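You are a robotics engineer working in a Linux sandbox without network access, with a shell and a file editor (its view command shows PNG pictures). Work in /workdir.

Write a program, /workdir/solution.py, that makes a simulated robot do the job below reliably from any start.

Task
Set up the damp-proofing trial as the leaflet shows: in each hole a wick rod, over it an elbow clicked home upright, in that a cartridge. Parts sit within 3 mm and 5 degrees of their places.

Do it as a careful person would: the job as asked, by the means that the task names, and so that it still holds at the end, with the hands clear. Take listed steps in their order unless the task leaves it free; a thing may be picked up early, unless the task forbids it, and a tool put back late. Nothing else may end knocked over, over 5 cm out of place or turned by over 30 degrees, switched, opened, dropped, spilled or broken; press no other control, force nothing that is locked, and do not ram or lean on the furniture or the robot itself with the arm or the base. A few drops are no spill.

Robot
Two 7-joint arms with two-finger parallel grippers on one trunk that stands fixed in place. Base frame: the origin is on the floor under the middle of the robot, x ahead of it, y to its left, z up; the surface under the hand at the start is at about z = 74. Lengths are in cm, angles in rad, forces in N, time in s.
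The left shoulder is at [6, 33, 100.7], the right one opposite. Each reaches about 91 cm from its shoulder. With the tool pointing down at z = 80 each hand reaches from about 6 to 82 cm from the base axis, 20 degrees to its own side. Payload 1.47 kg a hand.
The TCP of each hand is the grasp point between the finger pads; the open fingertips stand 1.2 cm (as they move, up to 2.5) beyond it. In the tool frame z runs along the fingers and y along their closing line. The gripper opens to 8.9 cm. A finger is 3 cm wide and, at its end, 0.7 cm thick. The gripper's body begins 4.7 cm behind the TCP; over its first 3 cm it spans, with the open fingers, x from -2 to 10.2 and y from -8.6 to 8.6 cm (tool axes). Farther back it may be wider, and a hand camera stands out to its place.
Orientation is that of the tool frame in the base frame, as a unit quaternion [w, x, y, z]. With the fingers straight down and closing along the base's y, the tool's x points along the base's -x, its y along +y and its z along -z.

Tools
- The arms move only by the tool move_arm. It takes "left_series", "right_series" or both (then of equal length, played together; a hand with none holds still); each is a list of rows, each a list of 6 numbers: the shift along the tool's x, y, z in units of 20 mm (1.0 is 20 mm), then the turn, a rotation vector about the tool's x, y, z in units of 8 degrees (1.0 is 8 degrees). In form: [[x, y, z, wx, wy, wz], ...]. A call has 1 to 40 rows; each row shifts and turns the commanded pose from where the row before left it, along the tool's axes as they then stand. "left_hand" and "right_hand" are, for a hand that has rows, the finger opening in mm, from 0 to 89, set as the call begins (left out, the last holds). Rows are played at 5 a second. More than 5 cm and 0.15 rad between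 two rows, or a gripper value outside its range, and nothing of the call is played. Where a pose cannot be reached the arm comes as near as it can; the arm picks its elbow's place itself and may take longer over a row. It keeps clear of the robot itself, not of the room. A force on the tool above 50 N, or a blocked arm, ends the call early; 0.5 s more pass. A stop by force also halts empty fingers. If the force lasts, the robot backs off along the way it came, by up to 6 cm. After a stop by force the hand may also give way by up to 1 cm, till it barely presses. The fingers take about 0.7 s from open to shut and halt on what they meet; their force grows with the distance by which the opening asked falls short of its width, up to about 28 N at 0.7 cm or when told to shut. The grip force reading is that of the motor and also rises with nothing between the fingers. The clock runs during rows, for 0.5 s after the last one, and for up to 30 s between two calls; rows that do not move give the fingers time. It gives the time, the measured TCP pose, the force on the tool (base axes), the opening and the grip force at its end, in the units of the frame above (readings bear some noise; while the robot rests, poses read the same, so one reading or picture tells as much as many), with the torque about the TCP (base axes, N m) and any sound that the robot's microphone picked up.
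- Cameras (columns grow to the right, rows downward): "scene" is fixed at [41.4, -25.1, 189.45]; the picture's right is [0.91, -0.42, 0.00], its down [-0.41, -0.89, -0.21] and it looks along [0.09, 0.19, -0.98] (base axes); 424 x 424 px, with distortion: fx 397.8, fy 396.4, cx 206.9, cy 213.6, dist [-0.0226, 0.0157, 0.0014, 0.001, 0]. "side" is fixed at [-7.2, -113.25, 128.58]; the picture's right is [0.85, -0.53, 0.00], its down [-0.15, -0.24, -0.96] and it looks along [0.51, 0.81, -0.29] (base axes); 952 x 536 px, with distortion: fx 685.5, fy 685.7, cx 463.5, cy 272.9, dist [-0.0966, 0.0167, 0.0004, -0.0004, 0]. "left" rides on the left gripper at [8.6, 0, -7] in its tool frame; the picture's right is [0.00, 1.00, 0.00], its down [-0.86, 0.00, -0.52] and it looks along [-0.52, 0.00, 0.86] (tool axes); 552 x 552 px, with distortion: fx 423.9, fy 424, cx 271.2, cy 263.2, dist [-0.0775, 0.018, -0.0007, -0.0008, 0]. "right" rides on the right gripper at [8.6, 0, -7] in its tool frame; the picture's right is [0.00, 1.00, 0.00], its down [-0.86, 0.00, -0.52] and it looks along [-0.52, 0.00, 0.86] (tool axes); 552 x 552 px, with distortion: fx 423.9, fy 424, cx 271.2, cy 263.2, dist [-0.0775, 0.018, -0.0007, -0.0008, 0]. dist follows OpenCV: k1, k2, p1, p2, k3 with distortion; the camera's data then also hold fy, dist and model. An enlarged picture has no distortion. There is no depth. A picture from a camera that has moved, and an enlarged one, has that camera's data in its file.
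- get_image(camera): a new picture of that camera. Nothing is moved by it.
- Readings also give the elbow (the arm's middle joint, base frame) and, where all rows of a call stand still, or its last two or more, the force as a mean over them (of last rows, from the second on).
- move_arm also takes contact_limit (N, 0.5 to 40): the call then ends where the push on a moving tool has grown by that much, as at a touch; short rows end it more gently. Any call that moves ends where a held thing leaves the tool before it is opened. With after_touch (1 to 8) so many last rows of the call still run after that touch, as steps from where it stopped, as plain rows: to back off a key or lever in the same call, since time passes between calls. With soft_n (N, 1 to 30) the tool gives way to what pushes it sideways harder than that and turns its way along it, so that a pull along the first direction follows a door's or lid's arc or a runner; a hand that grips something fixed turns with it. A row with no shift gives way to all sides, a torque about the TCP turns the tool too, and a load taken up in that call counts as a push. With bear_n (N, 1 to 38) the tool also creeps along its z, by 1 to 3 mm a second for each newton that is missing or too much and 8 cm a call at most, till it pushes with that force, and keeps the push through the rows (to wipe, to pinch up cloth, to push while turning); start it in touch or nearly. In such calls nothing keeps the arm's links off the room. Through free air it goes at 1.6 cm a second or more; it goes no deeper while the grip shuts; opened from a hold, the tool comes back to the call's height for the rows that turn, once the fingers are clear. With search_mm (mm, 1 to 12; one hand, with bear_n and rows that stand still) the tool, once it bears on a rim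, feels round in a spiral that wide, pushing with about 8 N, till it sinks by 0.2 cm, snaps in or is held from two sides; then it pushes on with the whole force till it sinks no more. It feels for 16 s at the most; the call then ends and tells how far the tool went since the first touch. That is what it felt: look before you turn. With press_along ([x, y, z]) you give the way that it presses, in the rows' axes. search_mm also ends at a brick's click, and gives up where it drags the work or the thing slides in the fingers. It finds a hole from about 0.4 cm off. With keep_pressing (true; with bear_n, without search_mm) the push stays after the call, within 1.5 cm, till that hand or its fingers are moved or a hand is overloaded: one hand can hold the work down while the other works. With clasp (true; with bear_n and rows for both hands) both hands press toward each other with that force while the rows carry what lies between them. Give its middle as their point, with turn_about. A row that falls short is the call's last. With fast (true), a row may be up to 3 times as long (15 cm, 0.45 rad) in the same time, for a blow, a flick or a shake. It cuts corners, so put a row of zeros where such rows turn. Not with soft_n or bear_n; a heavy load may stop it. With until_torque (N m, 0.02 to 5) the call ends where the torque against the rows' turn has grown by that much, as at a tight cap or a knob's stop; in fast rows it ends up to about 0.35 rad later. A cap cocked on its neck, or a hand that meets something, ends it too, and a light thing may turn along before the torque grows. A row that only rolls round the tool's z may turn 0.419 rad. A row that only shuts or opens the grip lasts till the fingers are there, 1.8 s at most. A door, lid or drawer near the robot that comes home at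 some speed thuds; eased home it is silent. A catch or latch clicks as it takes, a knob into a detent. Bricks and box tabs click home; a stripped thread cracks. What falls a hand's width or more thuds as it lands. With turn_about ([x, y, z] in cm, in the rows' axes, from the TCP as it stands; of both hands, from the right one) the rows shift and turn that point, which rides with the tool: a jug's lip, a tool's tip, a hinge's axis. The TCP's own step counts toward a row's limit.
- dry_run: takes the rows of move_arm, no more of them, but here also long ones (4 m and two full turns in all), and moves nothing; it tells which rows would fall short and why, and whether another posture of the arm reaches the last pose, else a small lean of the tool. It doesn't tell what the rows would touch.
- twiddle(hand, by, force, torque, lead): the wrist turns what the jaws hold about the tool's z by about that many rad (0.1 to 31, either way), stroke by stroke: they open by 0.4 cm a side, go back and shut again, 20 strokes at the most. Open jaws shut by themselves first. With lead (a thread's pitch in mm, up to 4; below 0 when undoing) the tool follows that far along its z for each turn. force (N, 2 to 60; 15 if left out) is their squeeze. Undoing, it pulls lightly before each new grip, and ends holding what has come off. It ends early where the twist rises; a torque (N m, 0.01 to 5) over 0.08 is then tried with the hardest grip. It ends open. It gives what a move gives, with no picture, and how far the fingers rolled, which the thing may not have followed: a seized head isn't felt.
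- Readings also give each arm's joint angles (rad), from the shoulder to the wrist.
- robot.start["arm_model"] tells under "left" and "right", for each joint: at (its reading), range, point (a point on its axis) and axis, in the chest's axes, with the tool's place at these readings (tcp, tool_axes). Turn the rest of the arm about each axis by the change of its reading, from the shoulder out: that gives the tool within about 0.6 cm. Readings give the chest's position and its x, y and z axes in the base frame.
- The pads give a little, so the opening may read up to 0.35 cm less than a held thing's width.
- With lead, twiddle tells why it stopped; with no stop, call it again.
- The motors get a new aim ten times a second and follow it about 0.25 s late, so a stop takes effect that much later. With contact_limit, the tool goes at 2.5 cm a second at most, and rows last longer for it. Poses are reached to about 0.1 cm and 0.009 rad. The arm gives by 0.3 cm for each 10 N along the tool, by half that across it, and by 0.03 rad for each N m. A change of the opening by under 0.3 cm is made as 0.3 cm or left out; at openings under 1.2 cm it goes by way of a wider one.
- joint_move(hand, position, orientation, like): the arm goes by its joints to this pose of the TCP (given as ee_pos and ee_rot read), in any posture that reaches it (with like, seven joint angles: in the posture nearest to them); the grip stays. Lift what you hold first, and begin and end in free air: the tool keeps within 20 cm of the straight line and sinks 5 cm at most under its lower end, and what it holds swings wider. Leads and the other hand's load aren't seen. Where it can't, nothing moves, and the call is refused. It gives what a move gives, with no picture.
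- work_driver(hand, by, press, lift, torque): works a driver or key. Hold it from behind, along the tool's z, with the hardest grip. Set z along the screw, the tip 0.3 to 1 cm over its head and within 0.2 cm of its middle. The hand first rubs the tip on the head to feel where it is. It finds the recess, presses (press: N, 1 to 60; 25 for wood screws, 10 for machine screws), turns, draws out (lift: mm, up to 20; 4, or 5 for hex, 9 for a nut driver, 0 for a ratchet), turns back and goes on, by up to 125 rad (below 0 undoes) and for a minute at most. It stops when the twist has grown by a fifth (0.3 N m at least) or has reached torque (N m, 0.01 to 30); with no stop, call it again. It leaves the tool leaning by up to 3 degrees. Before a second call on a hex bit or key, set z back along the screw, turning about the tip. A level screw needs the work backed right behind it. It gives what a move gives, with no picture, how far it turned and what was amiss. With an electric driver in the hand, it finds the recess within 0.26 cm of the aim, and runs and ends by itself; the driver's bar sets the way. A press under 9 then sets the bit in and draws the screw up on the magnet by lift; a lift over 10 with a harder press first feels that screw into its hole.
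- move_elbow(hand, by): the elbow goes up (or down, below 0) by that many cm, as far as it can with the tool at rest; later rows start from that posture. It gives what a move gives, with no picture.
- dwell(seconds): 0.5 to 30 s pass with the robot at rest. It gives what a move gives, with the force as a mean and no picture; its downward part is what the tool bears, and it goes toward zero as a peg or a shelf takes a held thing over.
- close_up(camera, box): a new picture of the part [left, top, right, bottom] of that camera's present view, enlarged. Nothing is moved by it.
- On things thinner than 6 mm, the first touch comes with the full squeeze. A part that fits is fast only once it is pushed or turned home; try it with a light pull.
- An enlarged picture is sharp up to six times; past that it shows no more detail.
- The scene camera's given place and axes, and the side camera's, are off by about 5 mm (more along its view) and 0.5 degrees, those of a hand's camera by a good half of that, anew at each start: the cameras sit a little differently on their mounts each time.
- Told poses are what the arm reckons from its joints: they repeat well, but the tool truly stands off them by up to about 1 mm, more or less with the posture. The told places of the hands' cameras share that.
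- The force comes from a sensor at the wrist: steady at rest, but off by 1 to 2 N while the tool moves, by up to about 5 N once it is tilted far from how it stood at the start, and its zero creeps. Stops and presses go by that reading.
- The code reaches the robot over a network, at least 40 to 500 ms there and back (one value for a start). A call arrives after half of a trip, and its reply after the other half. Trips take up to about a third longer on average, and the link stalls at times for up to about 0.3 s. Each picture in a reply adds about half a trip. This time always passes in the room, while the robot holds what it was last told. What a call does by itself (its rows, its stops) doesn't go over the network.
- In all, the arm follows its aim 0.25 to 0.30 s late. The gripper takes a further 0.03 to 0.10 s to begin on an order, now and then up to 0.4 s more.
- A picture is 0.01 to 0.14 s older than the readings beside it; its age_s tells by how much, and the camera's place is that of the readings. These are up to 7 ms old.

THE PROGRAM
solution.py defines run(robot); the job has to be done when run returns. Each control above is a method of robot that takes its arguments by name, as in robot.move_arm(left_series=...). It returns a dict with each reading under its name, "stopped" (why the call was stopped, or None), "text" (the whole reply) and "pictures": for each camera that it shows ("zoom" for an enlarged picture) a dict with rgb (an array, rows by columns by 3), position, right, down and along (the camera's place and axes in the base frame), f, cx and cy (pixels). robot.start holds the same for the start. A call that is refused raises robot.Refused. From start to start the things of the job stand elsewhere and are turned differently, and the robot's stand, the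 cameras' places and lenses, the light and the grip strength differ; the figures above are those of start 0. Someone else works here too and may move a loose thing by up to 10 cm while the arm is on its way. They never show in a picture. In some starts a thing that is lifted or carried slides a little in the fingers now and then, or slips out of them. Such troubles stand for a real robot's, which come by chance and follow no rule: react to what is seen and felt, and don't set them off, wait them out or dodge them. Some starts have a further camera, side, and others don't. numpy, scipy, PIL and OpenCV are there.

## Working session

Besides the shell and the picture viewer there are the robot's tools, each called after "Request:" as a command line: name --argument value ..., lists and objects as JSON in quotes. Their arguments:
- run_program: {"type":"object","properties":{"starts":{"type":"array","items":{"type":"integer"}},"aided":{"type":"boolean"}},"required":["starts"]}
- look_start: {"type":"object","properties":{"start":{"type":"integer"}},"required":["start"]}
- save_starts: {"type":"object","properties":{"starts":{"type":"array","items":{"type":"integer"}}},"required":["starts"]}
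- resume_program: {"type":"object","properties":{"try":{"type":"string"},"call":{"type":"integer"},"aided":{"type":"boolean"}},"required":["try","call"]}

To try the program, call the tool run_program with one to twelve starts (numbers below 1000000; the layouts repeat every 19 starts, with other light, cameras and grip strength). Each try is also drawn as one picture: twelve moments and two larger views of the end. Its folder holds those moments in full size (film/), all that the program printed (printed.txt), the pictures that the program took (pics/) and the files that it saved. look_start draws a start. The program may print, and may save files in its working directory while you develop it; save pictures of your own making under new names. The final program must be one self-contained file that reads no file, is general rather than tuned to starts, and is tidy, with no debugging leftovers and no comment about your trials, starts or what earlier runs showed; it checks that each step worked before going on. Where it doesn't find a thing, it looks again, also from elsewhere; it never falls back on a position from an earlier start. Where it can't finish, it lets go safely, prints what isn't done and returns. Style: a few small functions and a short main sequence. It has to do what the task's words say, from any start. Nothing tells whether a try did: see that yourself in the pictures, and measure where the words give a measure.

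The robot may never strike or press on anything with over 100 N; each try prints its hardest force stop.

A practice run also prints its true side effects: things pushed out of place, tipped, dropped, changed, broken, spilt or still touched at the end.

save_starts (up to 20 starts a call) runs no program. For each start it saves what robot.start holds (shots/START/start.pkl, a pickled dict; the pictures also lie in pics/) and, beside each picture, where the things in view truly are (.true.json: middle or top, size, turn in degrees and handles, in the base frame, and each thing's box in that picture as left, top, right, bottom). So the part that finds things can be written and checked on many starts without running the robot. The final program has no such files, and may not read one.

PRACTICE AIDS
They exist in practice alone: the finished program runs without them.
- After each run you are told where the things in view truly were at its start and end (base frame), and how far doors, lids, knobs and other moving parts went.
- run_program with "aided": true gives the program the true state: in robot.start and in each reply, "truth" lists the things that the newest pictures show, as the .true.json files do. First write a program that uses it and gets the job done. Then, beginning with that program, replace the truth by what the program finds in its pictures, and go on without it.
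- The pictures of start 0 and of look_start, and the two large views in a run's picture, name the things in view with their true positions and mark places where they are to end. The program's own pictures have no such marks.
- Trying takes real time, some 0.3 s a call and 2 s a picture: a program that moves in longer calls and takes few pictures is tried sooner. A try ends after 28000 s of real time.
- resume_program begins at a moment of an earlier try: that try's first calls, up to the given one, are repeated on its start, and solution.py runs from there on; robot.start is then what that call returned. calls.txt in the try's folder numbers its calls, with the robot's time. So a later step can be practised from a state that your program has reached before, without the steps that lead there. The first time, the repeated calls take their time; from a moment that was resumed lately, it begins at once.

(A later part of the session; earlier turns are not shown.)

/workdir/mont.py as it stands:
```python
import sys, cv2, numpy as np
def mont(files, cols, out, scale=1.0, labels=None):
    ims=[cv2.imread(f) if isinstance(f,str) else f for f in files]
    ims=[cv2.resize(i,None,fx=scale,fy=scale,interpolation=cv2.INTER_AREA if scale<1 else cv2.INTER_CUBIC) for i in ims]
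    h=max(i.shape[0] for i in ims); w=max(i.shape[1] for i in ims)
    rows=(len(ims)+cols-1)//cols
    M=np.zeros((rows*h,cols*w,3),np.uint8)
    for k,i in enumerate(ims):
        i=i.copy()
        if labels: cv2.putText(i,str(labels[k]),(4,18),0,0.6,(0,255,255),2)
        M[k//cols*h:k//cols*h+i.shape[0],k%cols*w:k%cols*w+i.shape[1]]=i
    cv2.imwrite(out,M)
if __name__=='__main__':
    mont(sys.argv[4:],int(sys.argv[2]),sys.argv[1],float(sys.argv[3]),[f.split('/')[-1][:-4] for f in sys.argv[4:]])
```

View /workdir/v/sc0.png

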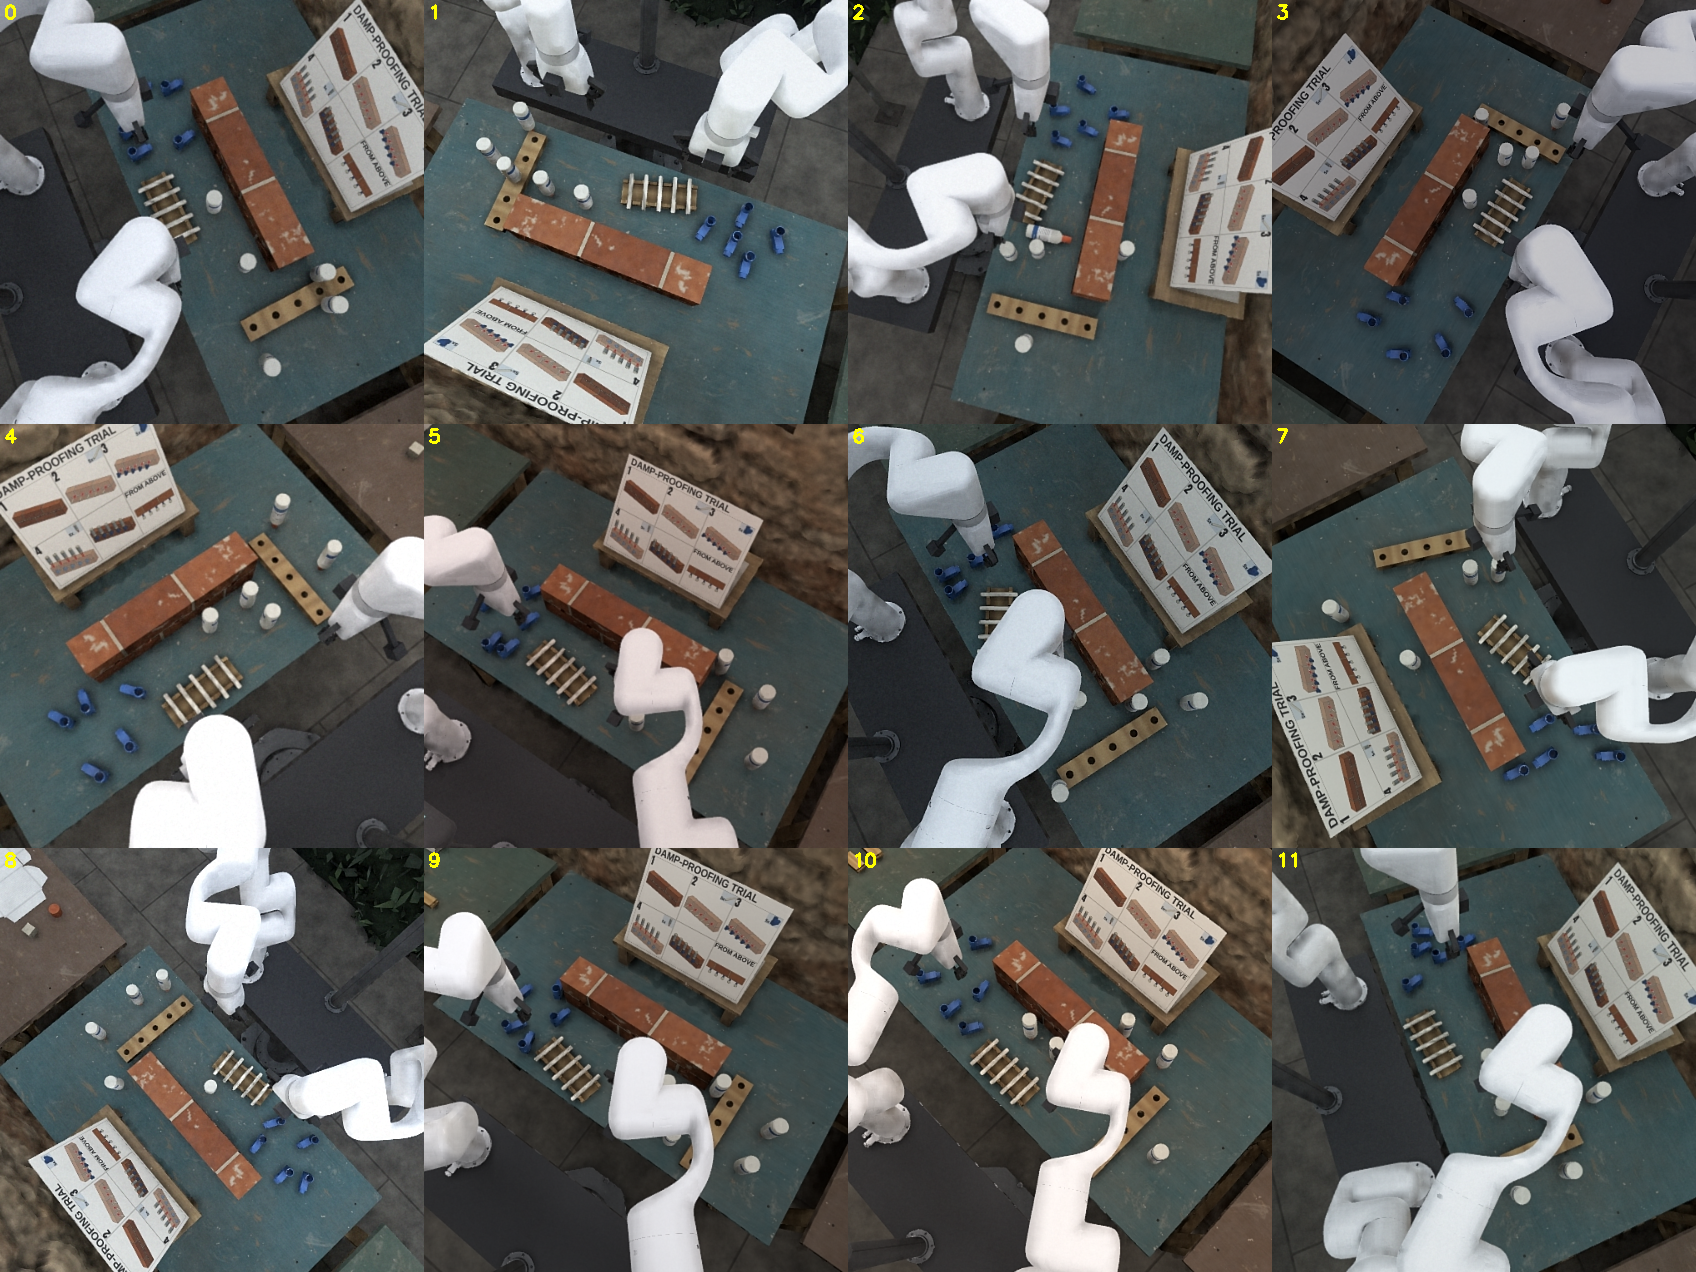

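View /workdir/v/sc1.png

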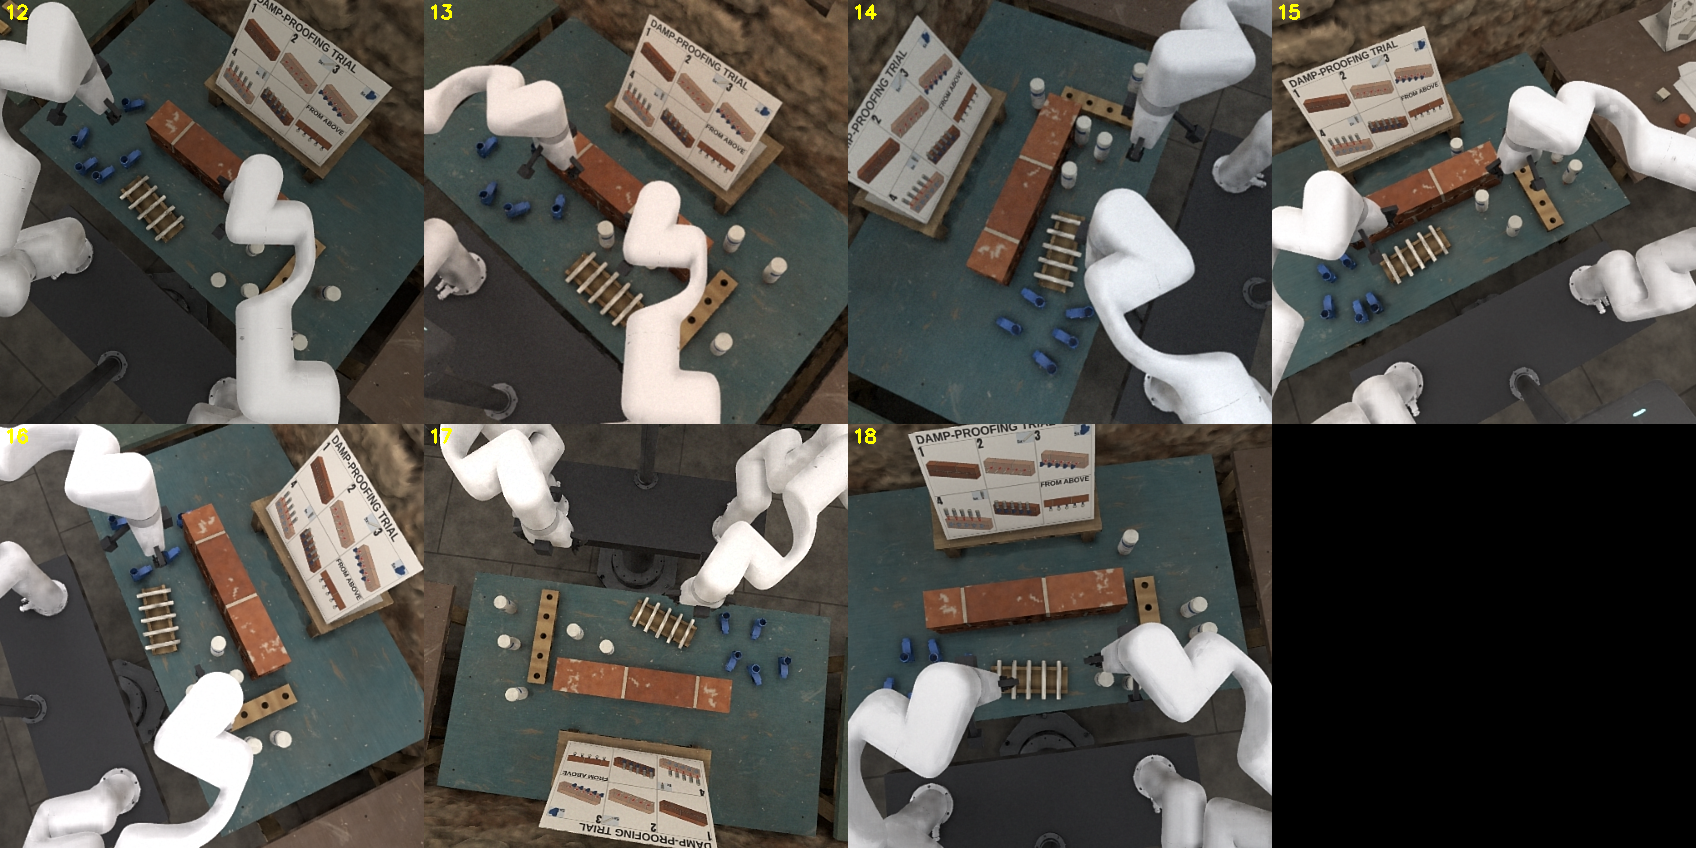

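```bash
cd /workdir; cat > truth.py <<'E'
import json,glob,pickle
def things(s):
    out={}
    for f in glob.glob(f'shots/{s}/pics/*.true.json'):
        for t in json.load(open(f))['things']:
            out[(t['name'],tuple(t['centre']))]=t
    return list(out.values())
if __name__=='__main__':
  for s in range(19):
    T=things(s)
    d=pickle.load(open(f'shots/{s}/start.pkl','rb'))
    print('==',s,list(d['pictures']),d['left_ee_pos'],d['right_ee_pos'],d['chest position'], d['arm_model']['left']['point'][0])
    for n in sorted({t['name'] for t in T}):
        L=sorted([t for t in T if t['name']==n],key=lambda t:t['centre'][1])
        if n=='wick rod': L=L[:1]+L[-1:]
        print('  ',n[:10],L[0]['size'],' '.join(f"({t['centre'][0]},{t['centre'][1]},{t['centre'][2]}|{t['yaw']:.0f}"+(f"|T{t['tilt']}" if n=='fluid cartridge' and t['tilt'] else '')+')' for t in L))
E
python3 truth.py
```

```text
== 0 ['scene', 'right', 'left', 'side'] [42.54, 18.2, 107.71] [36.55, -14.08, 108.64] [0.0, -0.01, 100.72] [6.0, 33.0, 0.0]
   feed elbow [2.7, 5.1, 7.3] (55.1,22.8,76.5|-72) (41.3,24.6,76.5|-83) (41.2,33.1,76.5|-67) (58.9,40.8,76.5|-81) (49.7,45.7,76.5|-114)
   fluid cart [4.2, 4.2, 14.5] (48.8,-45.1,81.2|31) (70.7,-39.0,81.2|169) (71.8,-30.5,81.2|113) (54.7,-19.8,81.2|-169) (53.9,-1.0,81.2|83)
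   wick rest [23.0, 8.0, 1.9] (41.8,4.3,74.9|-88)
   wick rod [1.2, 1.2, 11.4] (42.0,-4.6,76.0|-88) (41.5,13.2,76.0|-88)
== 1 ['scene', 'right', 'left', 'side'] [35.51, 29.67, 112.68] [31.92, -3.13, 113.86] [0.0, -0.02, 100.7] [6.0, 33.0, 0.0]
   feed elbow [2.7, 5.1, 7.3] (38.8,36.8,76.5|-105) (40.4,45.6,76.5|-97) (30.9,46.2,76.5|-95) (44.8,51.2,76.5|-86) (34.4,58.0,76.5|-63)
   fluid cart [4.2, 4.2, 14.5] (41.4,-30.4,81.2|124) (27.3,-25.9,81.2|77) (44.8,-22.1,81.6|-89) (44.8,-11.1,81.2|-66) (44.6,1.1,81.2|-161)
   wick rest [23.0, 8.0, 1.9] (33.3,20.5,74.9|-74)
   wick rod [1.2, 1.2, 11.4] (35.7,11.9,76.0|-74) (30.8,29.1,76.0|-74)
== 2 ['scene', 'right', 'left', 'side'] [37.35, 11.72, 112.67] [36.52, -14.14, 108.92] [0.01, 0.03, 100.68] [6.0, 33.0, 0.0]
   feed elbow [2.7, 5.1, 7.3] (41.2,25.9,76.5|-99) (49.4,32.0,76.5|-102) (37.8,37.7,76.5|-74) (58.8,41.0,76.5|-73) (45.1,49.6,76.5|-111)
   fluid cart [4.2, 4.2, 14.5] (46.3,-41.0,81.2|-60) (35.2,-17.4,81.2|-39) (43.2,-14.8,81.2|63) (68.4,-9.2,81.2|-88) (45.1,-8.3,76.1|91|T90)
   wick rest [23.0, 8.0, 1.9] (37.7,5.9,74.9|-101)
   wick rod [1.2, 1.2, 11.4] (35.9,-2.8,76.0|-101) (39.4,14.7,76.0|-101)
== 3 ['scene', 'right', 'left', 'side'] [34.63, 18.28, 115.86] [36.88, -13.25, 114.58] [0.01, 0.0, 100.72] [6.0, 33.0, 0.0]
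   cartridge  [6.0, 33.0, 2.8] (54.0,-23.0,75.4|-90)
   feed elbow [2.7, 5.1, 7.3] (40.8,36.3,76.5|-103) (60.1,44.4,76.5|-76) (40.5,49.4,76.5|-116) (64.6,54.5,76.5|-77) (50.8,58.6,76.5|-60)
   fluid cart [4.2, 4.2, 14.5] (44.6,-31.9,81.2|90) (65.7,-17.4,81.2|33) (46.2,-14.4,81.2|8) (53.5,-11.4,81.2|-6) (55.8,6.8,81.2|33)
   wick rod [1.2, 1.2, 11.4] (44.9,-5.5,76.0|-92) (45.6,12.4,76.0|-92)
== 4 ['scene', 'right', 'left', 'side'] [32.82, 21.34, 116.91] [36.76, -13.56, 113.95] [-0.0, 0.01, 100.69] [6.0, 33.0, 0.0]
   feed elbow [2.7, 5.1, 7.3] (58.1,29.1,76.5|-53) (48.0,38.0,76.5|-83) (63.5,41.5,76.5|-98) (46.0,49.3,76.5|-61) (63.4,49.4,76.5|-61)
   fluid cart [4.2, 4.2, 14.5] (56.3,-38.9,81.2|-24) (76.2,-36.7,81.2|-133) (51.6,-13.1,81.2|24) (60.0,-12.2,81.2|69) (60.3,1.0,81.2|35)
   wick rod [1.2, 1.2, 11.4] (47.0,4.5,76.0|-88) (46.4,22.3,76.0|-88)
== 5 ['scene', 'right', 'left', 'side'] [37.71, 26.83, 112.29] [37.54, -11.4, 111.19] [-0.01, 0.01, 100.7] [6.0, 33.0, 0.0]
   feed elbow [2.7, 5.1, 7.3] (38.4,36.6,76.5|-101) (49.3,37.3,76.5|-105) (37.3,42.0,76.5|-90) (58.6,42.3,76.5|-117) (47.5,52.8,76.5|-95)
   fluid cart [4.2, 4.2, 14.5] (47.3,-42.7,81.2|-12) (63.9,-36.7,81.2|-156) (67.2,-21.9,81.2|86) (39.0,-10.1,81.2|49) (48.7,-2.6,81.2|-80)
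   wick rest [23.0, 8.0, 1.9] (40.9,18.2,74.9|-100)
   wick rod [1.2, 1.2, 11.4] (39.3,9.4,76.0|-100) (42.4,27.0,76.0|-100)
== 6 ['scene', 'right', 'left', 'side'] [40.24, 22.8, 106.38] [38.36, -7.97, 113.35] [-0.0, -0.0, 100.71] [6.0, 33.0, 0.0]
   feed elbow [2.7, 5.1, 7.3] (29.8,30.2,76.5|-80) (40.7,35.0,76.5|-102) (30.0,36.4,76.5|-93) (51.5,40.3,76.5|-96) (43.9,45.8,76.5|-82)
   fluid cart [4.2, 4.2, 14.5] (26.2,-35.0,81.2|-172) (68.5,-34.8,81.2|27) (55.2,-26.9,81.2|23) (66.9,-20.2,81.2|36) (42.3,-18.1,81.2|153)
   wick rest [23.0, 8.0, 1.9] (35.2,14.2,74.9|-122)
   wick rod [1.2, 1.2, 11.4] (30.5,6.7,76.0|-122) (39.9,21.8,76.0|-122)
== 7 ['scene', 'right', 'left', 'side'] [42.03, 19.37, 107.03] [36.74, -13.51, 109.31] [-0.01, -0.0, 100.69] [6.0, 33.0, 0.0]
   feed elbow [2.7, 5.1, 7.3] (42.5,27.5,76.5|-87) (32.2,35.4,76.5|-113) (55.8,35.7,76.5|-94) (46.6,36.3,76.5|-83) (30.5,44.6,76.5|-116)
   fluid cart [4.2, 4.2, 14.5] (29.0,-31.3,81.2|14) (78.7,-28.2,81.2|1) (39.6,-19.7,81.2|-178) (32.1,-16.7,81.2|-84) (66.4,-5.4,81.2|-33)
   wick rest [23.0, 8.0, 1.9] (38.6,5.2,74.9|-72)
   wick rod [1.2, 1.2, 11.4] (41.3,-3.3,76.0|-72) (35.8,13.7,76.0|-72)
== 8 ['scene', 'right', 'left', 'side'] [38.09, 8.99, 114.09] [33.51, -20.26, 113.68] [0.01, 0.0, 100.72] [6.0, 33.0, 0.0]
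   feed elbow [2.7, 5.1, 7.3] (39.9,17.4,76.5|-114) (49.2,19.1,76.5|-79) (35.6,30.4,76.5|-104) (50.0,33.0,76.5|-89) (46.1,40.0,76.5|-63)
   fluid cart [4.2, 4.2, 14.5] (46.8,-50.3,81.2|-140) (65.8,-49.3,81.2|-50) (35.3,-47.7,81.2|-11) (72.6,-30.4,81.2|55) (48.7,-7.2,81.2|-47)
   wick rest [23.0, 8.0, 1.9] (37.2,-2.2,74.9|-82)
   wick rod [1.2, 1.2, 11.4] (38.5,-11.1,76.0|-82) (35.9,6.6,76.0|-82)
== 9 ['scene', 'right', 'left', 'side'] [40.48, 34.77, 106.69] [38.94, -4.11, 106.19] [0.02, 0.01, 100.71] [6.0, 33.0, 0.0]
   feed elbow [2.7, 5.1, 7.3] (54.9,37.8,76.5|-100) (41.5,40.7,76.5|-72) (63.0,45.4,76.5|-60) (43.5,48.0,76.5|-120) (54.6,54.3,76.5|-98)
   fluid cart [4.2, 4.2, 14.5] (59.5,-36.1,81.2|6) (46.5,-34.6,81.2|1) (61.6,-17.5,81.2|31) (41.5,-13.9,81.2|171) (52.5,-5.1,81.2|9)
   wick rest [23.0, 8.0, 1.9] (41.8,24.6,74.9|-101)
   wick rod [1.2, 1.2, 11.4] (40.1,15.8,76.0|-101) (43.5,33.3,76.0|-101)
== 10 ['scene', 'right', 'left', 'side'] [46.12, 41.48, 110.07] [46.01, -5.16, 113.11] [0.0, -0.0, 100.69] [6.0, 33.0, 0.0]
   cartridge  [6.0, 33.0, 2.8] (54.0,-18.0,75.4|-90)
   feed elbow [2.7, 5.1, 7.3] (43.8,38.4,76.5|-118) (54.9,46.1,76.5|-73) (43.7,48.1,76.5|-89) (66.4,59.6,76.5|-120) (45.9,62.0,76.5|-119)
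   fluid cart [4.2, 4.2, 14.5] (54.1,-29.1,81.2|-103) (77.4,-12.0,81.2|-129) (76.1,3.1,81.2|83) (55.9,12.4,81.2|114) (55.5,23.3,81.2|-158)
   wick rod [1.2, 1.2, 11.4] (41.5,11.5,76.0|-89) (41.2,29.3,76.0|-89)
== 11 ['scene', 'right', 'left', 'side'] [36.74, 13.71, 113.11] [40.12, -23.13, 110.44] [-0.0, 0.01, 100.71] [6.0, 33.0, 0.0]
   cartridge  [6.0, 33.0, 2.8] (39.0,-38.0,75.4|-90)
   feed elbow [2.7, 5.1, 7.3] (27.1,27.8,76.5|-70) (40.1,33.4,76.5|-93) (49.7,36.2,76.5|-73) (34.2,39.2,76.5|-78) (37.0,45.5,76.5|-112)
   fluid cart [4.2, 4.2, 14.5] (32.1,-46.3,81.2|-40) (46.8,-45.9,81.2|-175) (63.8,-29.9,81.2|46) (37.1,-23.0,81.2|143) (38.6,-9.3,81.2|-104)
   wick rod [1.2, 1.2, 11.4] (27.2,-3.6,76.0|-82) (24.7,14.0,76.0|-82)
== 12 ['scene', 'right', 'left', 'side'] [40.98, 39.73, 114.62] [46.31, -0.25, 106.48] [-0.02, 0.0, 100.71] [6.0, 33.0, 0.0]
   cartridge  [6.0, 33.0, 2.8] (44.0,-23.0,75.4|-90)
   feed elbow [2.7, 5.1, 7.3] (41.4,40.8,76.5|-94) (31.5,43.6,76.5|-100) (30.0,50.0,76.5|-97) (56.1,53.6,76.5|-123) (35.7,58.8,76.5|-75)
   fluid cart [4.2, 4.2, 14.5] (32.0,-34.6,81.2|-113) (48.2,-33.5,81.2|112) (33.8,-15.9,81.2|20) (44.3,-9.1,81.2|163) (30.0,-7.0,81.2|134)
   wick rod [1.2, 1.2, 11.4] (32.4,15.2,76.0|-98) (34.8,32.9,76.0|-98)
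== 13 ['scene', 'right', 'left', 'side'] [40.09, 23.21, 106.72] [38.23, -8.35, 107.94] [0.0, -0.01, 100.69] [6.0, 33.0, 0.0]
   feed elbow [2.7, 5.1, 7.3] (38.7,27.7,76.5|-55) (29.8,36.1,76.5|-113) (49.4,46.0,76.5|-92) (27.7,46.3,76.5|-66) (38.0,58.7,76.5|-82)
   fluid cart [4.2, 4.2, 14.5] (37.8,-32.8,81.2|-166) (62.6,-31.1,81.2|53) (62.3,-17.6,81.2|-89) (43.6,-4.4,81.2|113) (39.7,9.0,81.2|72)
   wick rest [23.0, 8.0, 1.9] (29.6,0.7,74.9|-90)
   wick rod [1.2, 1.2, 11.4] (29.6,-8.3,76.0|-90) (29.6,9.6,76.0|-90)
== 14 ['scene', 'right', 'left', 'side'] [36.35, 14.56, 110.57] [37.28, -12.07, 111.87] [-0.0, -0.02, 100.71] [6.0, 33.0, 0.0]
   feed elbow [2.7, 5.1, 7.3] (34.7,24.6,76.5|-64) (48.1,25.8,76.5|-101) (35.8,32.2,76.5|-96) (51.1,35.2,76.5|-94) (38.5,40.1,76.5|-105)
   fluid cart [4.2, 4.2, 14.5] (44.4,-47.7,81.2|-142) (70.7,-30.8,81.2|-109) (53.4,-24.1,81.2|71) (46.0,-21.6,81.2|-99) (51.8,-9.3,81.2|76)
   wick rest [23.0, 8.0, 1.9] (45.8,10.0,74.9|-83)
   wick rod [1.2, 1.2, 11.4] (46.9,1.2,76.0|-83) (44.8,18.9,76.0|-83)
== 15 ['scene', 'right', 'left', 'side'] [42.52, 18.33, 106.66] [41.08, -21.26, 108.14] [-0.0, -0.01, 100.69] [6.0, 33.0, 0.0]
   feed elbow [2.7, 5.1, 7.3] (32.0,31.5,76.5|-79) (49.2,34.8,76.5|-69) (31.6,36.6,76.5|-87) (48.0,42.1,76.5|-68) (37.3,45.1,76.5|-102)
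   fluid cart [4.2, 4.2, 14.5] (49.6,-46.0,81.2|-85) (40.8,-45.3,81.2|43) (32.6,-18.7,81.2|33) (65.3,-14.4,81.2|138) (44.9,-13.5,81.2|114)
   wick rest [23.0, 8.0, 1.9] (40.6,13.4,74.9|-84)
   wick rod [1.2, 1.2, 11.4] (41.5,4.5,76.0|-84) (39.6,22.3,76.0|-84)
== 16 ['scene', 'right', 'left', 'side'] [42.47, 18.32, 107.39] [40.35, -22.68, 108.04] [0.02, -0.01, 100.69] [6.0, 33.0, 0.0]
   cartridge  [6.0, 33.0, 2.8] (49.0,-28.0,75.4|-90)
   feed elbow [2.7, 5.1, 7.3] (37.6,28.4,76.5|-84) (48.9,30.3,76.5|-70) (44.4,40.3,76.5|-69) (59.4,41.4,76.5|-67) (37.6,48.9,76.5|-98)
   fluid cart [4.2, 4.2, 14.5] (54.7,-37.8,81.2|-103) (46.8,-36.2,81.2|-112) (50.1,-17.5,81.2|-179) (37.6,-16.5,81.2|157) (49.6,-6.7,81.2|-92)
   wick rod [1.2, 1.2, 11.4] (34.8,2.3,76.0|-102) (38.6,19.7,76.0|-102)
== 17 ['scene', 'right', 'left', 'side'] [42.49, 18.34, 106.98] [34.47, -18.58, 114.54] [0.01, -0.0, 100.68] [6.0, 33.0, 0.0]
   feed elbow [2.7, 5.1, 7.3] (41.2,34.4,76.5|-78) (54.2,38.6,76.5|-110) (41.8,46.1,76.5|-103) (57.8,46.9,76.5|-60) (53.9,56.6,76.5|-84)
   fluid cart [4.2, 4.2, 14.5] (45.9,-40.4,81.2|-29) (58.2,-37.0,81.2|31) (74.4,-31.7,81.2|-13) (51.8,-15.9,81.2|-48) (55.6,-4.8,81.2|103)
   wick rest [23.0, 8.0, 1.9] (43.8,13.0,74.9|-109)
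   wick rod [1.2, 1.2, 11.4] (40.9,4.5,76.0|-109) (46.7,21.5,76.0|-109)
== 18 ['scene', 'right', 'left', 'side'] [38.34, 7.98, 113.96] [40.73, -21.93, 109.52] [-0.01, -0.01, 100.69] [6.0, 33.0, 0.0]
   cartridge  [6.0, 33.0, 2.8] (49.0,-38.0,75.4|-90)
   feed elbow [2.7, 5.1, 7.3] (45.4,18.9,76.5|-111) (50.8,27.5,76.5|-78) (35.7,35.3,76.5|-82) (52.1,35.6,76.5|-86) (40.9,42.4,76.5|-103)
   fluid cart [4.2, 4.2, 14.5] (46.1,-50.6,81.2|33) (53.4,-49.1,81.2|-71) (74.7,-33.3,81.2|-105) (34.3,-28.5,81.2|-96) (36.4,-20.9,81.2|-113)
   wick rod [1.2, 1.2, 11.4] (37.6,-8.5,76.0|-98) (40.0,9.2,76.0|-98)
```

```bash
cd /workdir; cat > base.py <<'E'
import numpy as np, cv2, pickle
from scipy.spatial.transform import Rotation as Rot
def q2R(q): return Rot.from_quat([q[1],q[2],q[3],q[0]]).as_matrix()
def R2q(R):
    q=Rot.from_matrix(R).as_quat(); return [float(q[3]),float(q[0]),float(q[1]),float(q[2])]
DOWN=np.diag([-1.,1,-1])
def Rz(a): return Rot.from_euler('z',a,degrees=True).as_matrix()
def Ry(a): return Rot.from_euler('y',a,degrees=True).as_matrix()
def Rx(a): return Rot.from_euler('x',a,degrees=True).as_matrix()
def rows_to(p0,R0,p1,R1,step=3.0,turn=0.13):
    rv=Rot.from_matrix(R0.T@R1).as_rotvec()
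    n=int(max(1,np.ceil(np.linalg.norm(p1-p0)/step),np.ceil(np.linalg.norm(rv)/turn)))
    rows=[];R=R0
    for i in range(n):
        rows.append([float(v) for v in np.r_[R.T@(p1-p0)/n/2,np.degrees(rv/n)/8]])
        R=R@Rot.from_rotvec(rv/n).as_matrix()
    return rows
class B:
    def __init__(s,robot): s.r=robot; s.last=robot.start; s.n=0
    def pose(s,h): return np.array(s.last[h+'_ee_pos']),q2R(s.last[h+'_ee_rot'])
    def go(s,h,p,R=None,step=3.0,gap=None,**k):
        p0,R0=s.pose(h)
        if R is None: R=R0
        rows=rows_to(p0,R0,np.array(p,float),R,step)
        if gap is not None: k[h+'_hand']=gap
        for i in range(0,len(rows),40):
            s.last=s.r.move_arm(**{h+'_series':rows[i:i+40]},**k)
            if s.last['stopped']: break
        p1,R1=s.pose(h)
        print('go',h,np.round(p,2),'->',p1,'ang',round(np.degrees(Rot.from_matrix(R.T@R1).magnitude()),2),s.last['stopped'],'F',s.last[h+'_ft_force'],'gap',s.last[h+'_finger_gap'],s.last[h+'_finger_force'],'t',s.last['time'],list(s.last['pictures']))
        return s.last
E
cat base.py > solution.py; cat >> solution.py <<'E'
def run(robot):
    b=B(robot)
    print(robot.start['truth'])
    r=robot.close_up(camera='side',box=[470,120,690,300]); print(r['text'], r.keys(), {k:v for k,v in r['pictures']['zoom'].items() if k!='rgb'})
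    r=b.go('right',[35,-35,110],DOWN); print(r['text'])
    b.go('left',[62,8,112],Ry(-25)@DOWN)
    r=robot.get_image(camera='left'); print(r['text'])
    robot.close_up(camera='left',box=[0,0,552,552])
    b.go('left',[45,24.6,88],DOWN)
    r=robot.get_image(camera='left')
    robot.close_up(camera='left',box=[176,150,376,350])
    b.go('left',[50,14,92],Ry(-35)@DOWN)
    r=robot.get_image(camera='left')
    robot.close_up(camera='left',box=[176,150,376,350])
E
```

```text
(no output)
```

Request:
run_program --starts '[0]' --aided true

```text
start 0: the program ran to its end; ended at 14 s after 11 calls; force stops 0; side effects: none; picture: runs/002_start0/film.png
truly, at the start (base frame, cm): wick rod middle [41.5, 13.2, 76.0], turned -88.0 degrees; fluid cartridge middle [70.7, -39.0, 81.2], turned 169.0 degrees; wick rod middle [41.7, 8.7, 76.0], turned -88.0 degrees; fluid cartridge middle [54.7, -19.8, 81.2], turned -169.0 degrees; wick rod middle [41.8, 4.4, 76.0], turned -88.0 degrees; fluid cartridge middle [53.9, -1.0, 81.2], turned 83.0 degrees; wick rod middle [41.9, -0.1, 76.0], turned -88.0 degrees; fluid cartridge middle [48.8, -45.1, 81.2], turned 31.0 degrees; wick rod middle [42.0, -4.6, 76.0], turned -88.0 degrees; fluid cartridge middle [71.8, -30.5, 81.2], turned 113.0 degrees; feed elbow middle [49.7, 45.7, 76.5], turned -114.0 degrees; feed elbow middle [41.3, 24.6, 76.5], turned -83.0 degrees; feed elbow middle [41.2, 33.1, 76.5], turned -67.0 degrees; feed elbow middle [58.9, 40.8, 76.5], turned -81.0 degrees; feed elbow middle [55.1, 22.8, 76.5], turned -72.0 degrees; wick rest middle [41.8, 4.3, 74.9], turned -88.0 degrees
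truly, at the end (base frame, cm): wick rod middle [41.5, 13.2, 76.0], turned -88.0 degrees; fluid cartridge middle [70.7, -39.0, 81.2], turned 169.0 degrees; wick rod middle [41.7, 8.7, 76.0], turned -88.0 degrees; fluid cartridge middle [54.7, -19.8, 81.2], turned -169.0 degrees; wick rod middle [41.8, 4.4, 76.0], turned -88.0 degrees; fluid cartridge middle [53.9, -1.0, 81.2], turned 83.0 degrees; wick rod middle [41.9, -0.1, 76.0], turned -88.0 degrees; fluid cartridge middle [48.8, -45.1, 81.2], turned 31.0 degrees; wick rod middle [42.0, -4.6, 76.0], turned -88.0 degrees; fluid cartridge middle [71.8, -30.5, 81.2], turned 113.0 degrees; feed elbow middle [49.7, 45.7, 76.5], turned -114.0 degrees; feed elbow middle [41.3, 24.6, 76.5], turned -83.0 degrees; feed elbow middle [41.2, 33.1, 76.5], turned -67.0 degrees; feed elbow middle [58.9, 40.8, 76.5], turned -81.0 degrees; feed elbow middle [55.1, 22.8, 76.5], turned -72.0 degrees; wick rest middle [41.8, 4.3, 74.9], turned -88.0 degrees
'fluid cartridge', 'centre': [71.8, -30.5, 81.2], 'size': [4.2, 4.2, 14.5], 'yaw': 113.0, 'tilt': 0, 'foot_top_z': [74.0, 88.5]}, {'name': 'feed elbow', 'centre': [49.7, 45.7, 76.5], 'size': [2.7, 5.1, 7.3], 'yaw': -114.0, 'tilt': 90, 'foot_top_z': [74.0, 79.1]}, {'name': 'feed elbow', 'centre': [41.3, 24.6, 76.5], 'size': [2.7, 5.1, 7.3], 'yaw': -83.0, 'tilt': 90, 'foot_top_z': [74.0, 79.1]}, {'name': 'feed elbow', 'centre': [41.2, 33.1, 76.5], 'size': [2.7, 5.1, 7.3], 'yaw': -67.0, 'tilt': 90, 'foot_top_z': [74.0, 79.1]}, {'name': 'feed elbow', 'centre': [58.9, 40.8, 76.5], 'size': [2.7, 5.1, 7.3], 'yaw': -81.0, 'tilt': 90, 'foot_top_z': [74.0, 79.1]}, {'name': 'feed elbow', 'centre': [55.1, 22.8, 76.5], 'size': [2.7, 5.1, 7.3], 'yaw': -72.0, 'tilt': 90, 'foot_top_z': [74.0, 79.1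]}, {'name': 'wick rest', 'centre': [41.8, 4.3, 74.9], 'size': [23.0, 8.0, 1.9], 'yaw': -88.0, 'tilt': 0, 'foot_top_z': [74.0, 75.9]}]
2.94 times; it has an f, cx and cy of its own dict_keys(['stopped', 'text', '2.94 times; it has an f, cx and cy of its own', 'truth', 'pictures']) {'position': array([  -7.2 , -113.25,  128.58]), 'right': array([ 0.8452, -0.5344,  0.    ]), 'down': array([-0.1531, -0.2421, -0.9581]), 'along': array([ 0.512 ,  0.8098, -0.2864]), 'f': 2013.3, 'cx': 128.2, 'cy': 456.2, 'age_s': 0.049}
go right [ 35 -35 110] -> [ 35.02 -35.1  109.99] ang 0.11 None F [-0.1, 0.6, 0.2] gap 8.88 0.0 t 2.8 []
time: 2.8
left_ee_pos: [42.54, 18.18, 107.71]
left_ee_rot: [0.0, 0.001, 1.0, 0.0]
left_ft_force: [0.1, 0.1, -0.2]
left_torque: [-0.01, 0.02, -0.01]
left_finger_gap: 8.88
left_finger_force: 0.0
left_joint angles: [1.353, -0.435, -0.773, 2.009, -0.3, 1.459, -2.48]
left_elbow: [7.71, 42.52, 128.9]
right_ee_pos: [35.02, -35.1, 109.99]
right_ee_rot: [0.0, 0.0, 1.0, 0.001]
right_ft_force: [-0.1, 0.6, 0.2]
right_torque: [-0.09, -0.01, 0.0]
right_finger_gap: 8.88
right_finger_force: 0.0
right_joint angles: [0.803, -0.787, -0.536, 2.192, -0.37, 1.655, -2.768]
right_elbow: [-4.31, -47.5, 124.59]
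right joints allow a turn about the tool's z of: [6.283, -1.396]
chest position: [0.0, -0.01, 100.72]
chest axes: [[1.0, -0.0001, 0.0], [0.0001, 1.0, -0.0001], [0.0, 0.0001, 1.0]]
go left [ 62   8 112] -> [ 62.03   8.07 112.06] ang 0.33 None F [-0.5, 0.5, 0.0] gap 8.88 0.0 t 5.9 []
taken
go left [45.  24.6 88. ] -> [45.12 24.58 87.92] ang 0.11 None F [0.0, 0.2, 0.0] gap 8.88 0.1 t 10.5 []
go left [50 14 92] -> [49.97 14.   91.98] ang 0.23 None F [-0.8, 0.8, -0.1] gap 8.88 0.0 t 12.9 []
```

```bash
cd /workdir; ls runs/002_start0 runs/002_start0/pics; cat runs/002_start0/calls.txt | cut -c1-200
```

```text
runs/002_start0:
calls.txt
film
film.png
pics
printed.txt
solution.py

runs/002_start0/pics:
000_left.json
000_left.png
000_right.json
000_right.png
000_scene.json
000_scene.png
000_side.json
000_side.png
001_zoom.json
001_zoom.png
005_left.json
005_left.png
006_zoom.json
006_zoom.png
008_left.json
008_left.png
009_zoom.json
009_zoom.png
012_left.json
012_left.png
013_zoom.json
013_zoom.png
1 0.2 s close_up
2 2.8 s move_arm
3 5.9 s move_arm
4 6.1 s get_image
5 6.4 s close_up
6 10.5 s move_arm
7 10.7 s get_image
8 11.0 s close_up
9 12.9 s move_arm
10 13.1 s get_image
11 13.4 s close_up
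```

View /workdir/runs/002_start0/pics/001_zoom.png

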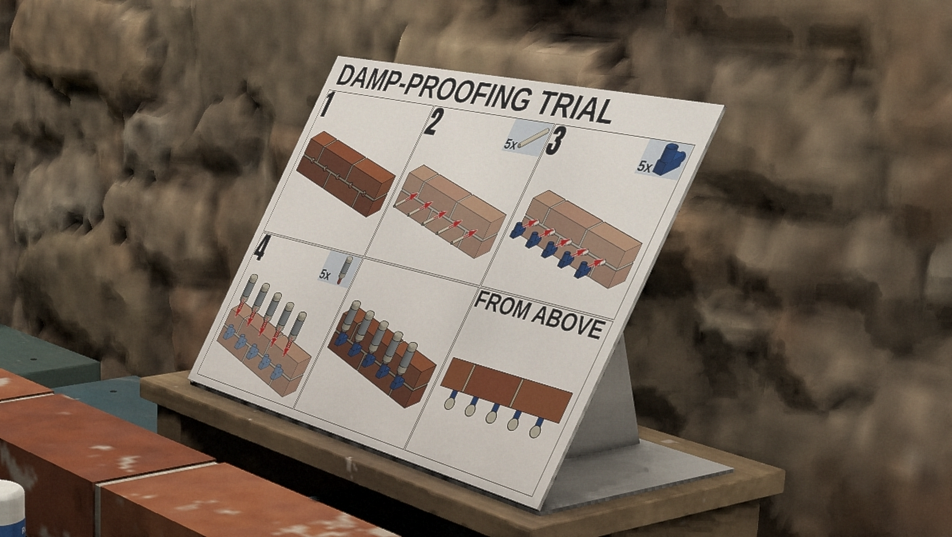

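View /workdir/runs/002_start0/pics/006_zoom.png

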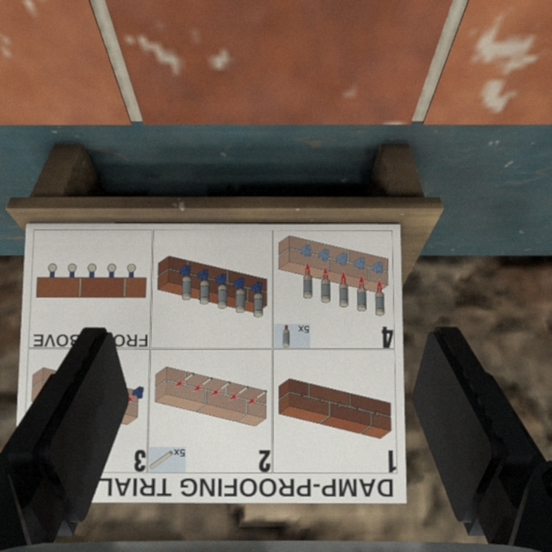

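```bash
cd /workdir; P=runs/002_start0/pics; python3 mont.py v/a.png 2 1 $P/008_left.png $P/009_zoom.png $P/012_left.png $P/013_zoom.png; cat $P/006_zoom.json $P/009_zoom.json
```

```text
{"position": [51.23, 8.05, 114.73], "right": [-0.002, 1.0, -0.0016], "down": [0.5606, 0.0025, 0.8281], "along": [0.8281, 0.0007, -0.5606], "f": 398.0, "cx": 270.1, "cy": 261.9, "age_s": 0.026}{"position": [36.44, 24.55, 94.83], "right": [0.0003, 1.0, 0.0003], "down": [0.8553, -0.0004, 0.5181], "along": [0.5181, 0.0001, -0.8553], "f": 1158.6, "cx": 262.3, "cy": 312.4, "age_s": 0.051}
```

View /workdir/v/a.png

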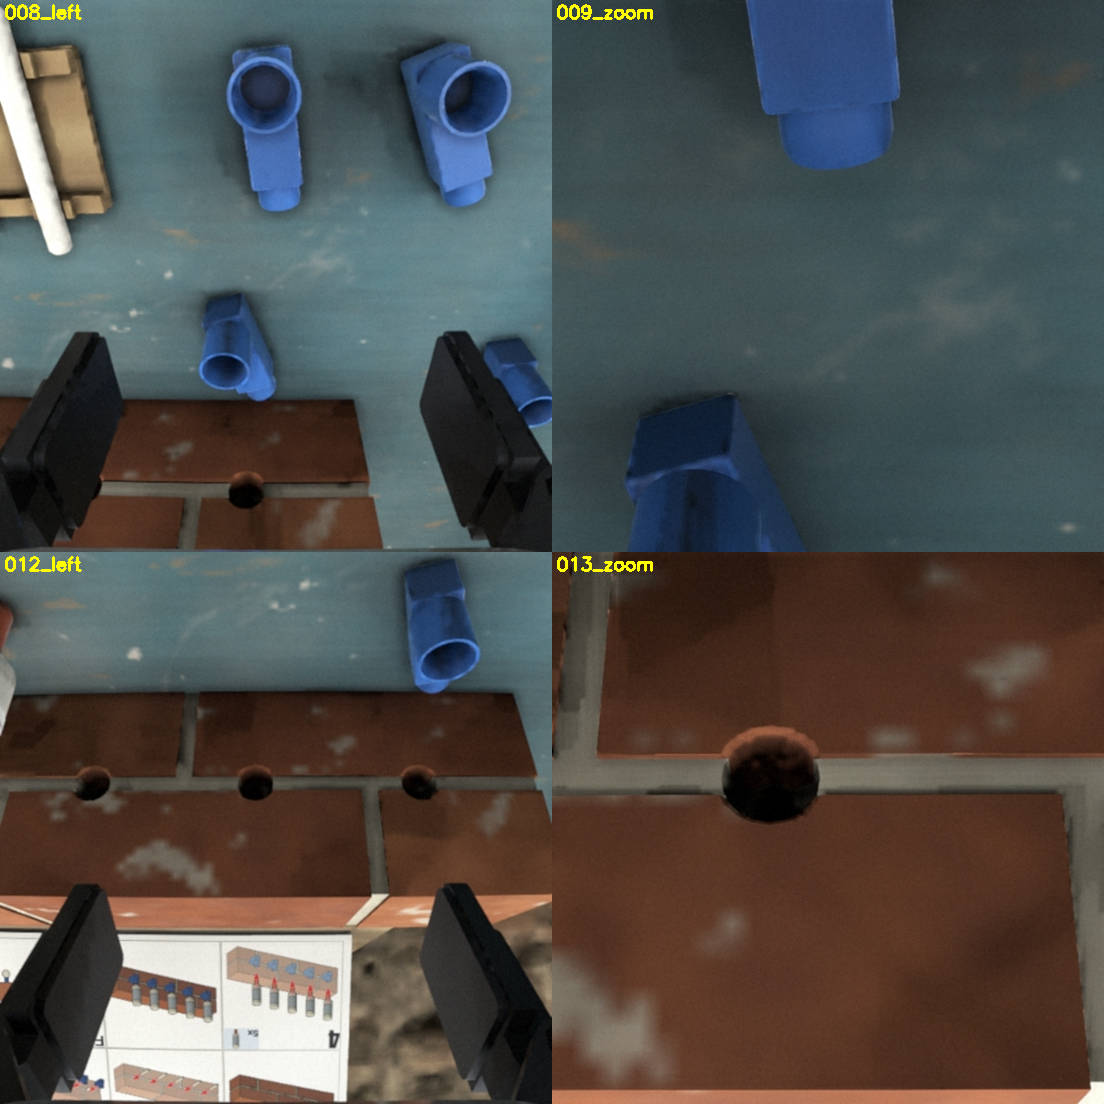

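```bash
cd /workdir; cat >> base.py <<'E'
def zoom_at(robot,cam,pic,P,half):
    d=np.array(P)-pic['position']; z=d@pic['along']
    u=pic['cx']+pic['f']*(d@pic['right'])/z; v=pic['cy']+pic['f']*(d@pic['down'])/z
    h=half*pic['f']/z
    H,W=pic['rgb'].shape[:2]
    box=[int(max(0,u-h)),int(max(0,v-h)),int(min(W,u+h)),int(min(H,v+h))]
    return robot.close_up(camera=cam,box=box)
E
cat base.py > solution.py; cat >> solution.py <<'E'
def run(robot):
    b=B(robot)
    r=b.go('right',[35,-35,110],DOWN)
    b.go('left',[66,5,114],Ry(-25)@DOWN)
    robot.get_image(camera='left')
    for box in ([100,330,300,530],[0,330,200,530],[260,170,460,370],[100,170,300,370],[0,170,200,370]):
        robot.close_up(camera='left',box=box)
    b.go('left',[50,14,100],Ry(-59)@DOWN)
    b.go('left',[56,13,86.5],Ry(-59)@DOWN)
    r=robot.get_image(camera='left')
    robot.close_up(camera='left',box=[226,170,326,290])
    b.go('left',[50,14,100],Ry(-59)@DOWN)
    b.go('left',[49,24.6,90],DOWN)
    p=robot.get_image(camera='left')['pictures']['left']
    zoom_at(robot,'left',p,[41.3,24.6,76.5],5)
    b.go('left',[41.3,24.6,90],Rz(90)@Ry(-25)@DOWN)
    b.go('left',[41.3,22,85],Rz(90)@Ry(-25)@DOWN)
    p=robot.get_image(camera='left')['pictures']['left']
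    zoom_at(robot,'left',p,[41.3,24.6,76.5],5)
    b.go('left',[41.3,24.6,110],DOWN)
    b.go('right',[35,-20,100],Ry(-59)@DOWN)
    b.go('right',[44,-19.8,86],Ry(-59)@DOWN)
    p=robot.get_image(camera='right')['pictures']['right']
    zoom_at(robot,'right',p,[54.7,-19.8,77],4)
    zoom_at(robot,'right',p,[54.7,-19.8,86],4)
E
```

```text
(no output)
```

Request:
run_program --starts '[0]'

```text
start 0: the program ran to its end; ended at 31 s after 26 calls; force stops 0; side effects: none; picture: runs/003_start0/film.png
truly, at the start (base frame, cm): wick rod middle [41.5, 13.2, 76.0], turned -88.0 degrees; fluid cartridge middle [70.7, -39.0, 81.2], turned 169.0 degrees; wick rod middle [41.7, 8.7, 76.0], turned -88.0 degrees; fluid cartridge middle [54.7, -19.8, 81.2], turned -169.0 degrees; wick rod middle [41.8, 4.4, 76.0], turned -88.0 degrees; fluid cartridge middle [53.9, -1.0, 81.2], turned 83.0 degrees; wick rod middle [41.9, -0.1, 76.0], turned -88.0 degrees; fluid cartridge middle [48.8, -45.1, 81.2], turned 31.0 degrees; wick rod middle [42.0, -4.6, 76.0], turned -88.0 degrees; fluid cartridge middle [71.8, -30.5, 81.2], turned 113.0 degrees; feed elbow middle [49.7, 45.7, 76.5], turned -114.0 degrees; feed elbow middle [41.3, 24.6, 76.5], turned -83.0 degrees; feed elbow middle [41.2, 33.1, 76.5], turned -67.0 degrees; feed elbow middle [58.9, 40.8, 76.5], turned -81.0 degrees; feed elbow middle [55.1, 22.8, 76.5], turned -72.0 degrees; wick rest middle [41.8, 4.3, 74.9], turned -88.0 degrees
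truly, at the end (base frame, cm): wick rod middle [41.5, 13.2, 76.0], turned -88.0 degrees; fluid cartridge middle [70.7, -39.0, 81.2], turned 169.0 degrees; wick rod middle [41.7, 8.7, 76.0], turned -88.0 degrees; fluid cartridge middle [54.7, -19.8, 81.2], turned -169.0 degrees; wick rod middle [41.8, 4.4, 76.0], turned -88.0 degrees; fluid cartridge middle [53.9, -1.0, 81.2], turned 83.0 degrees; wick rod middle [41.9, -0.1, 76.0], turned -88.0 degrees; fluid cartridge middle [48.8, -45.1, 81.2], turned 31.0 degrees; wick rod middle [42.0, -4.6, 76.0], turned -88.0 degrees; fluid cartridge middle [71.8, -30.5, 81.2], turned 113.0 degrees; feed elbow middle [49.7, 45.7, 76.5], turned -114.0 degrees; feed elbow middle [41.3, 24.6, 76.5], turned -83.0 degrees; feed elbow middle [41.2, 33.1, 76.5], turned -67.0 degrees; feed elbow middle [58.9, 40.8, 76.5], turned -81.0 degrees; feed elbow middle [55.1, 22.8, 76.5], turned -72.0 degrees; wick rest middle [41.8, 4.3, 74.9], turned -88.0 degrees
go right [ 35 -35 110] -> [ 34.97 -35.14 109.96] ang 0.11 None F [0.7, 0.6, 0.1] gap 8.88 0.0 t 2.3 []
go left [ 66   5 114] -> [ 65.99   4.95 113.95] ang 0.17 None F [-0.6, 0.5, -0.1] gap 8.88 0.0 t 5.5 []
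go left [ 50  14 100] -> [ 49.94  14.04 100.09] ang 0.51 None F [-0.4, 0.9, -0.4] gap 8.88 0.0 t 9.7 []
go left [56.  13.  86.5] -> [56.15 13.18 86.44] ang 0.27 None F [-0.4, 0.9, -0.4] gap 8.88 0.0 t 11.6 []
go left [ 50  14 100] -> [49.94 13.95 99.97] ang 0.33 None F [-0.4, 0.8, -0.5] gap 8.88 0.0 t 14.0 []
go left [49.  24.6 90. ] -> [48.99 24.5  89.99] ang 0.0 None F [-0.2, 0.1, -0.1] gap 8.88 0.1 t 16.5 []
go left [41.3 24.6 90. ] -> [41.28 24.72 90.09] ang 0.27 None F [0.3, 0.2, 0.0] gap 8.88 0.0 t 20.4 []
go left [41.3 22.  85. ] -> [41.28 22.   84.93] ang 0.41 None F [0.0, 0.2, -0.2] gap 8.88 0.1 t 21.7 []
go left [ 41.3  24.6 110. ] -> [ 41.29  24.72 110.04] ang 0.57 None F [0.0, 0.3, -0.2] gap 8.88 0.0 t 25.6 []
go right [ 35 -20 100] -> [ 35.   -20.02 100.01] ang 0.24 None F [0.2, 0.6, 1.3] gap 8.88 0.1 t 28.0 []
go right [ 44.  -19.8  86. ] -> [ 44.04 -19.72  86.03] ang 0.26 None F [0.6, 0.4, 1.4] gap 8.88 0.0 t 30.2 []
```

```bash
cd /workdir; P=runs/003_start0/pics; ls $P | grep png | tr '\n' ' '; F=($(ls $P/*.png | grep -v 000_)); python3 mont.py v/a.png 3 1 ${F[@]:0:6};  python3 mont.py v/b.png 3 1 ${F[@]:6:9}
```

```text
000_left.png 000_right.png 000_scene.png 000_side.png 004_left.png 005_zoom.png 006_zoom.png 007_zoom.png 008_zoom.png 009_zoom.png 013_left.png 014_zoom.png 017_left.png 019_zoom.png 023_left.png 024_zoom.png 029_right.png 030_zoom.png 031_zoom.png 
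```

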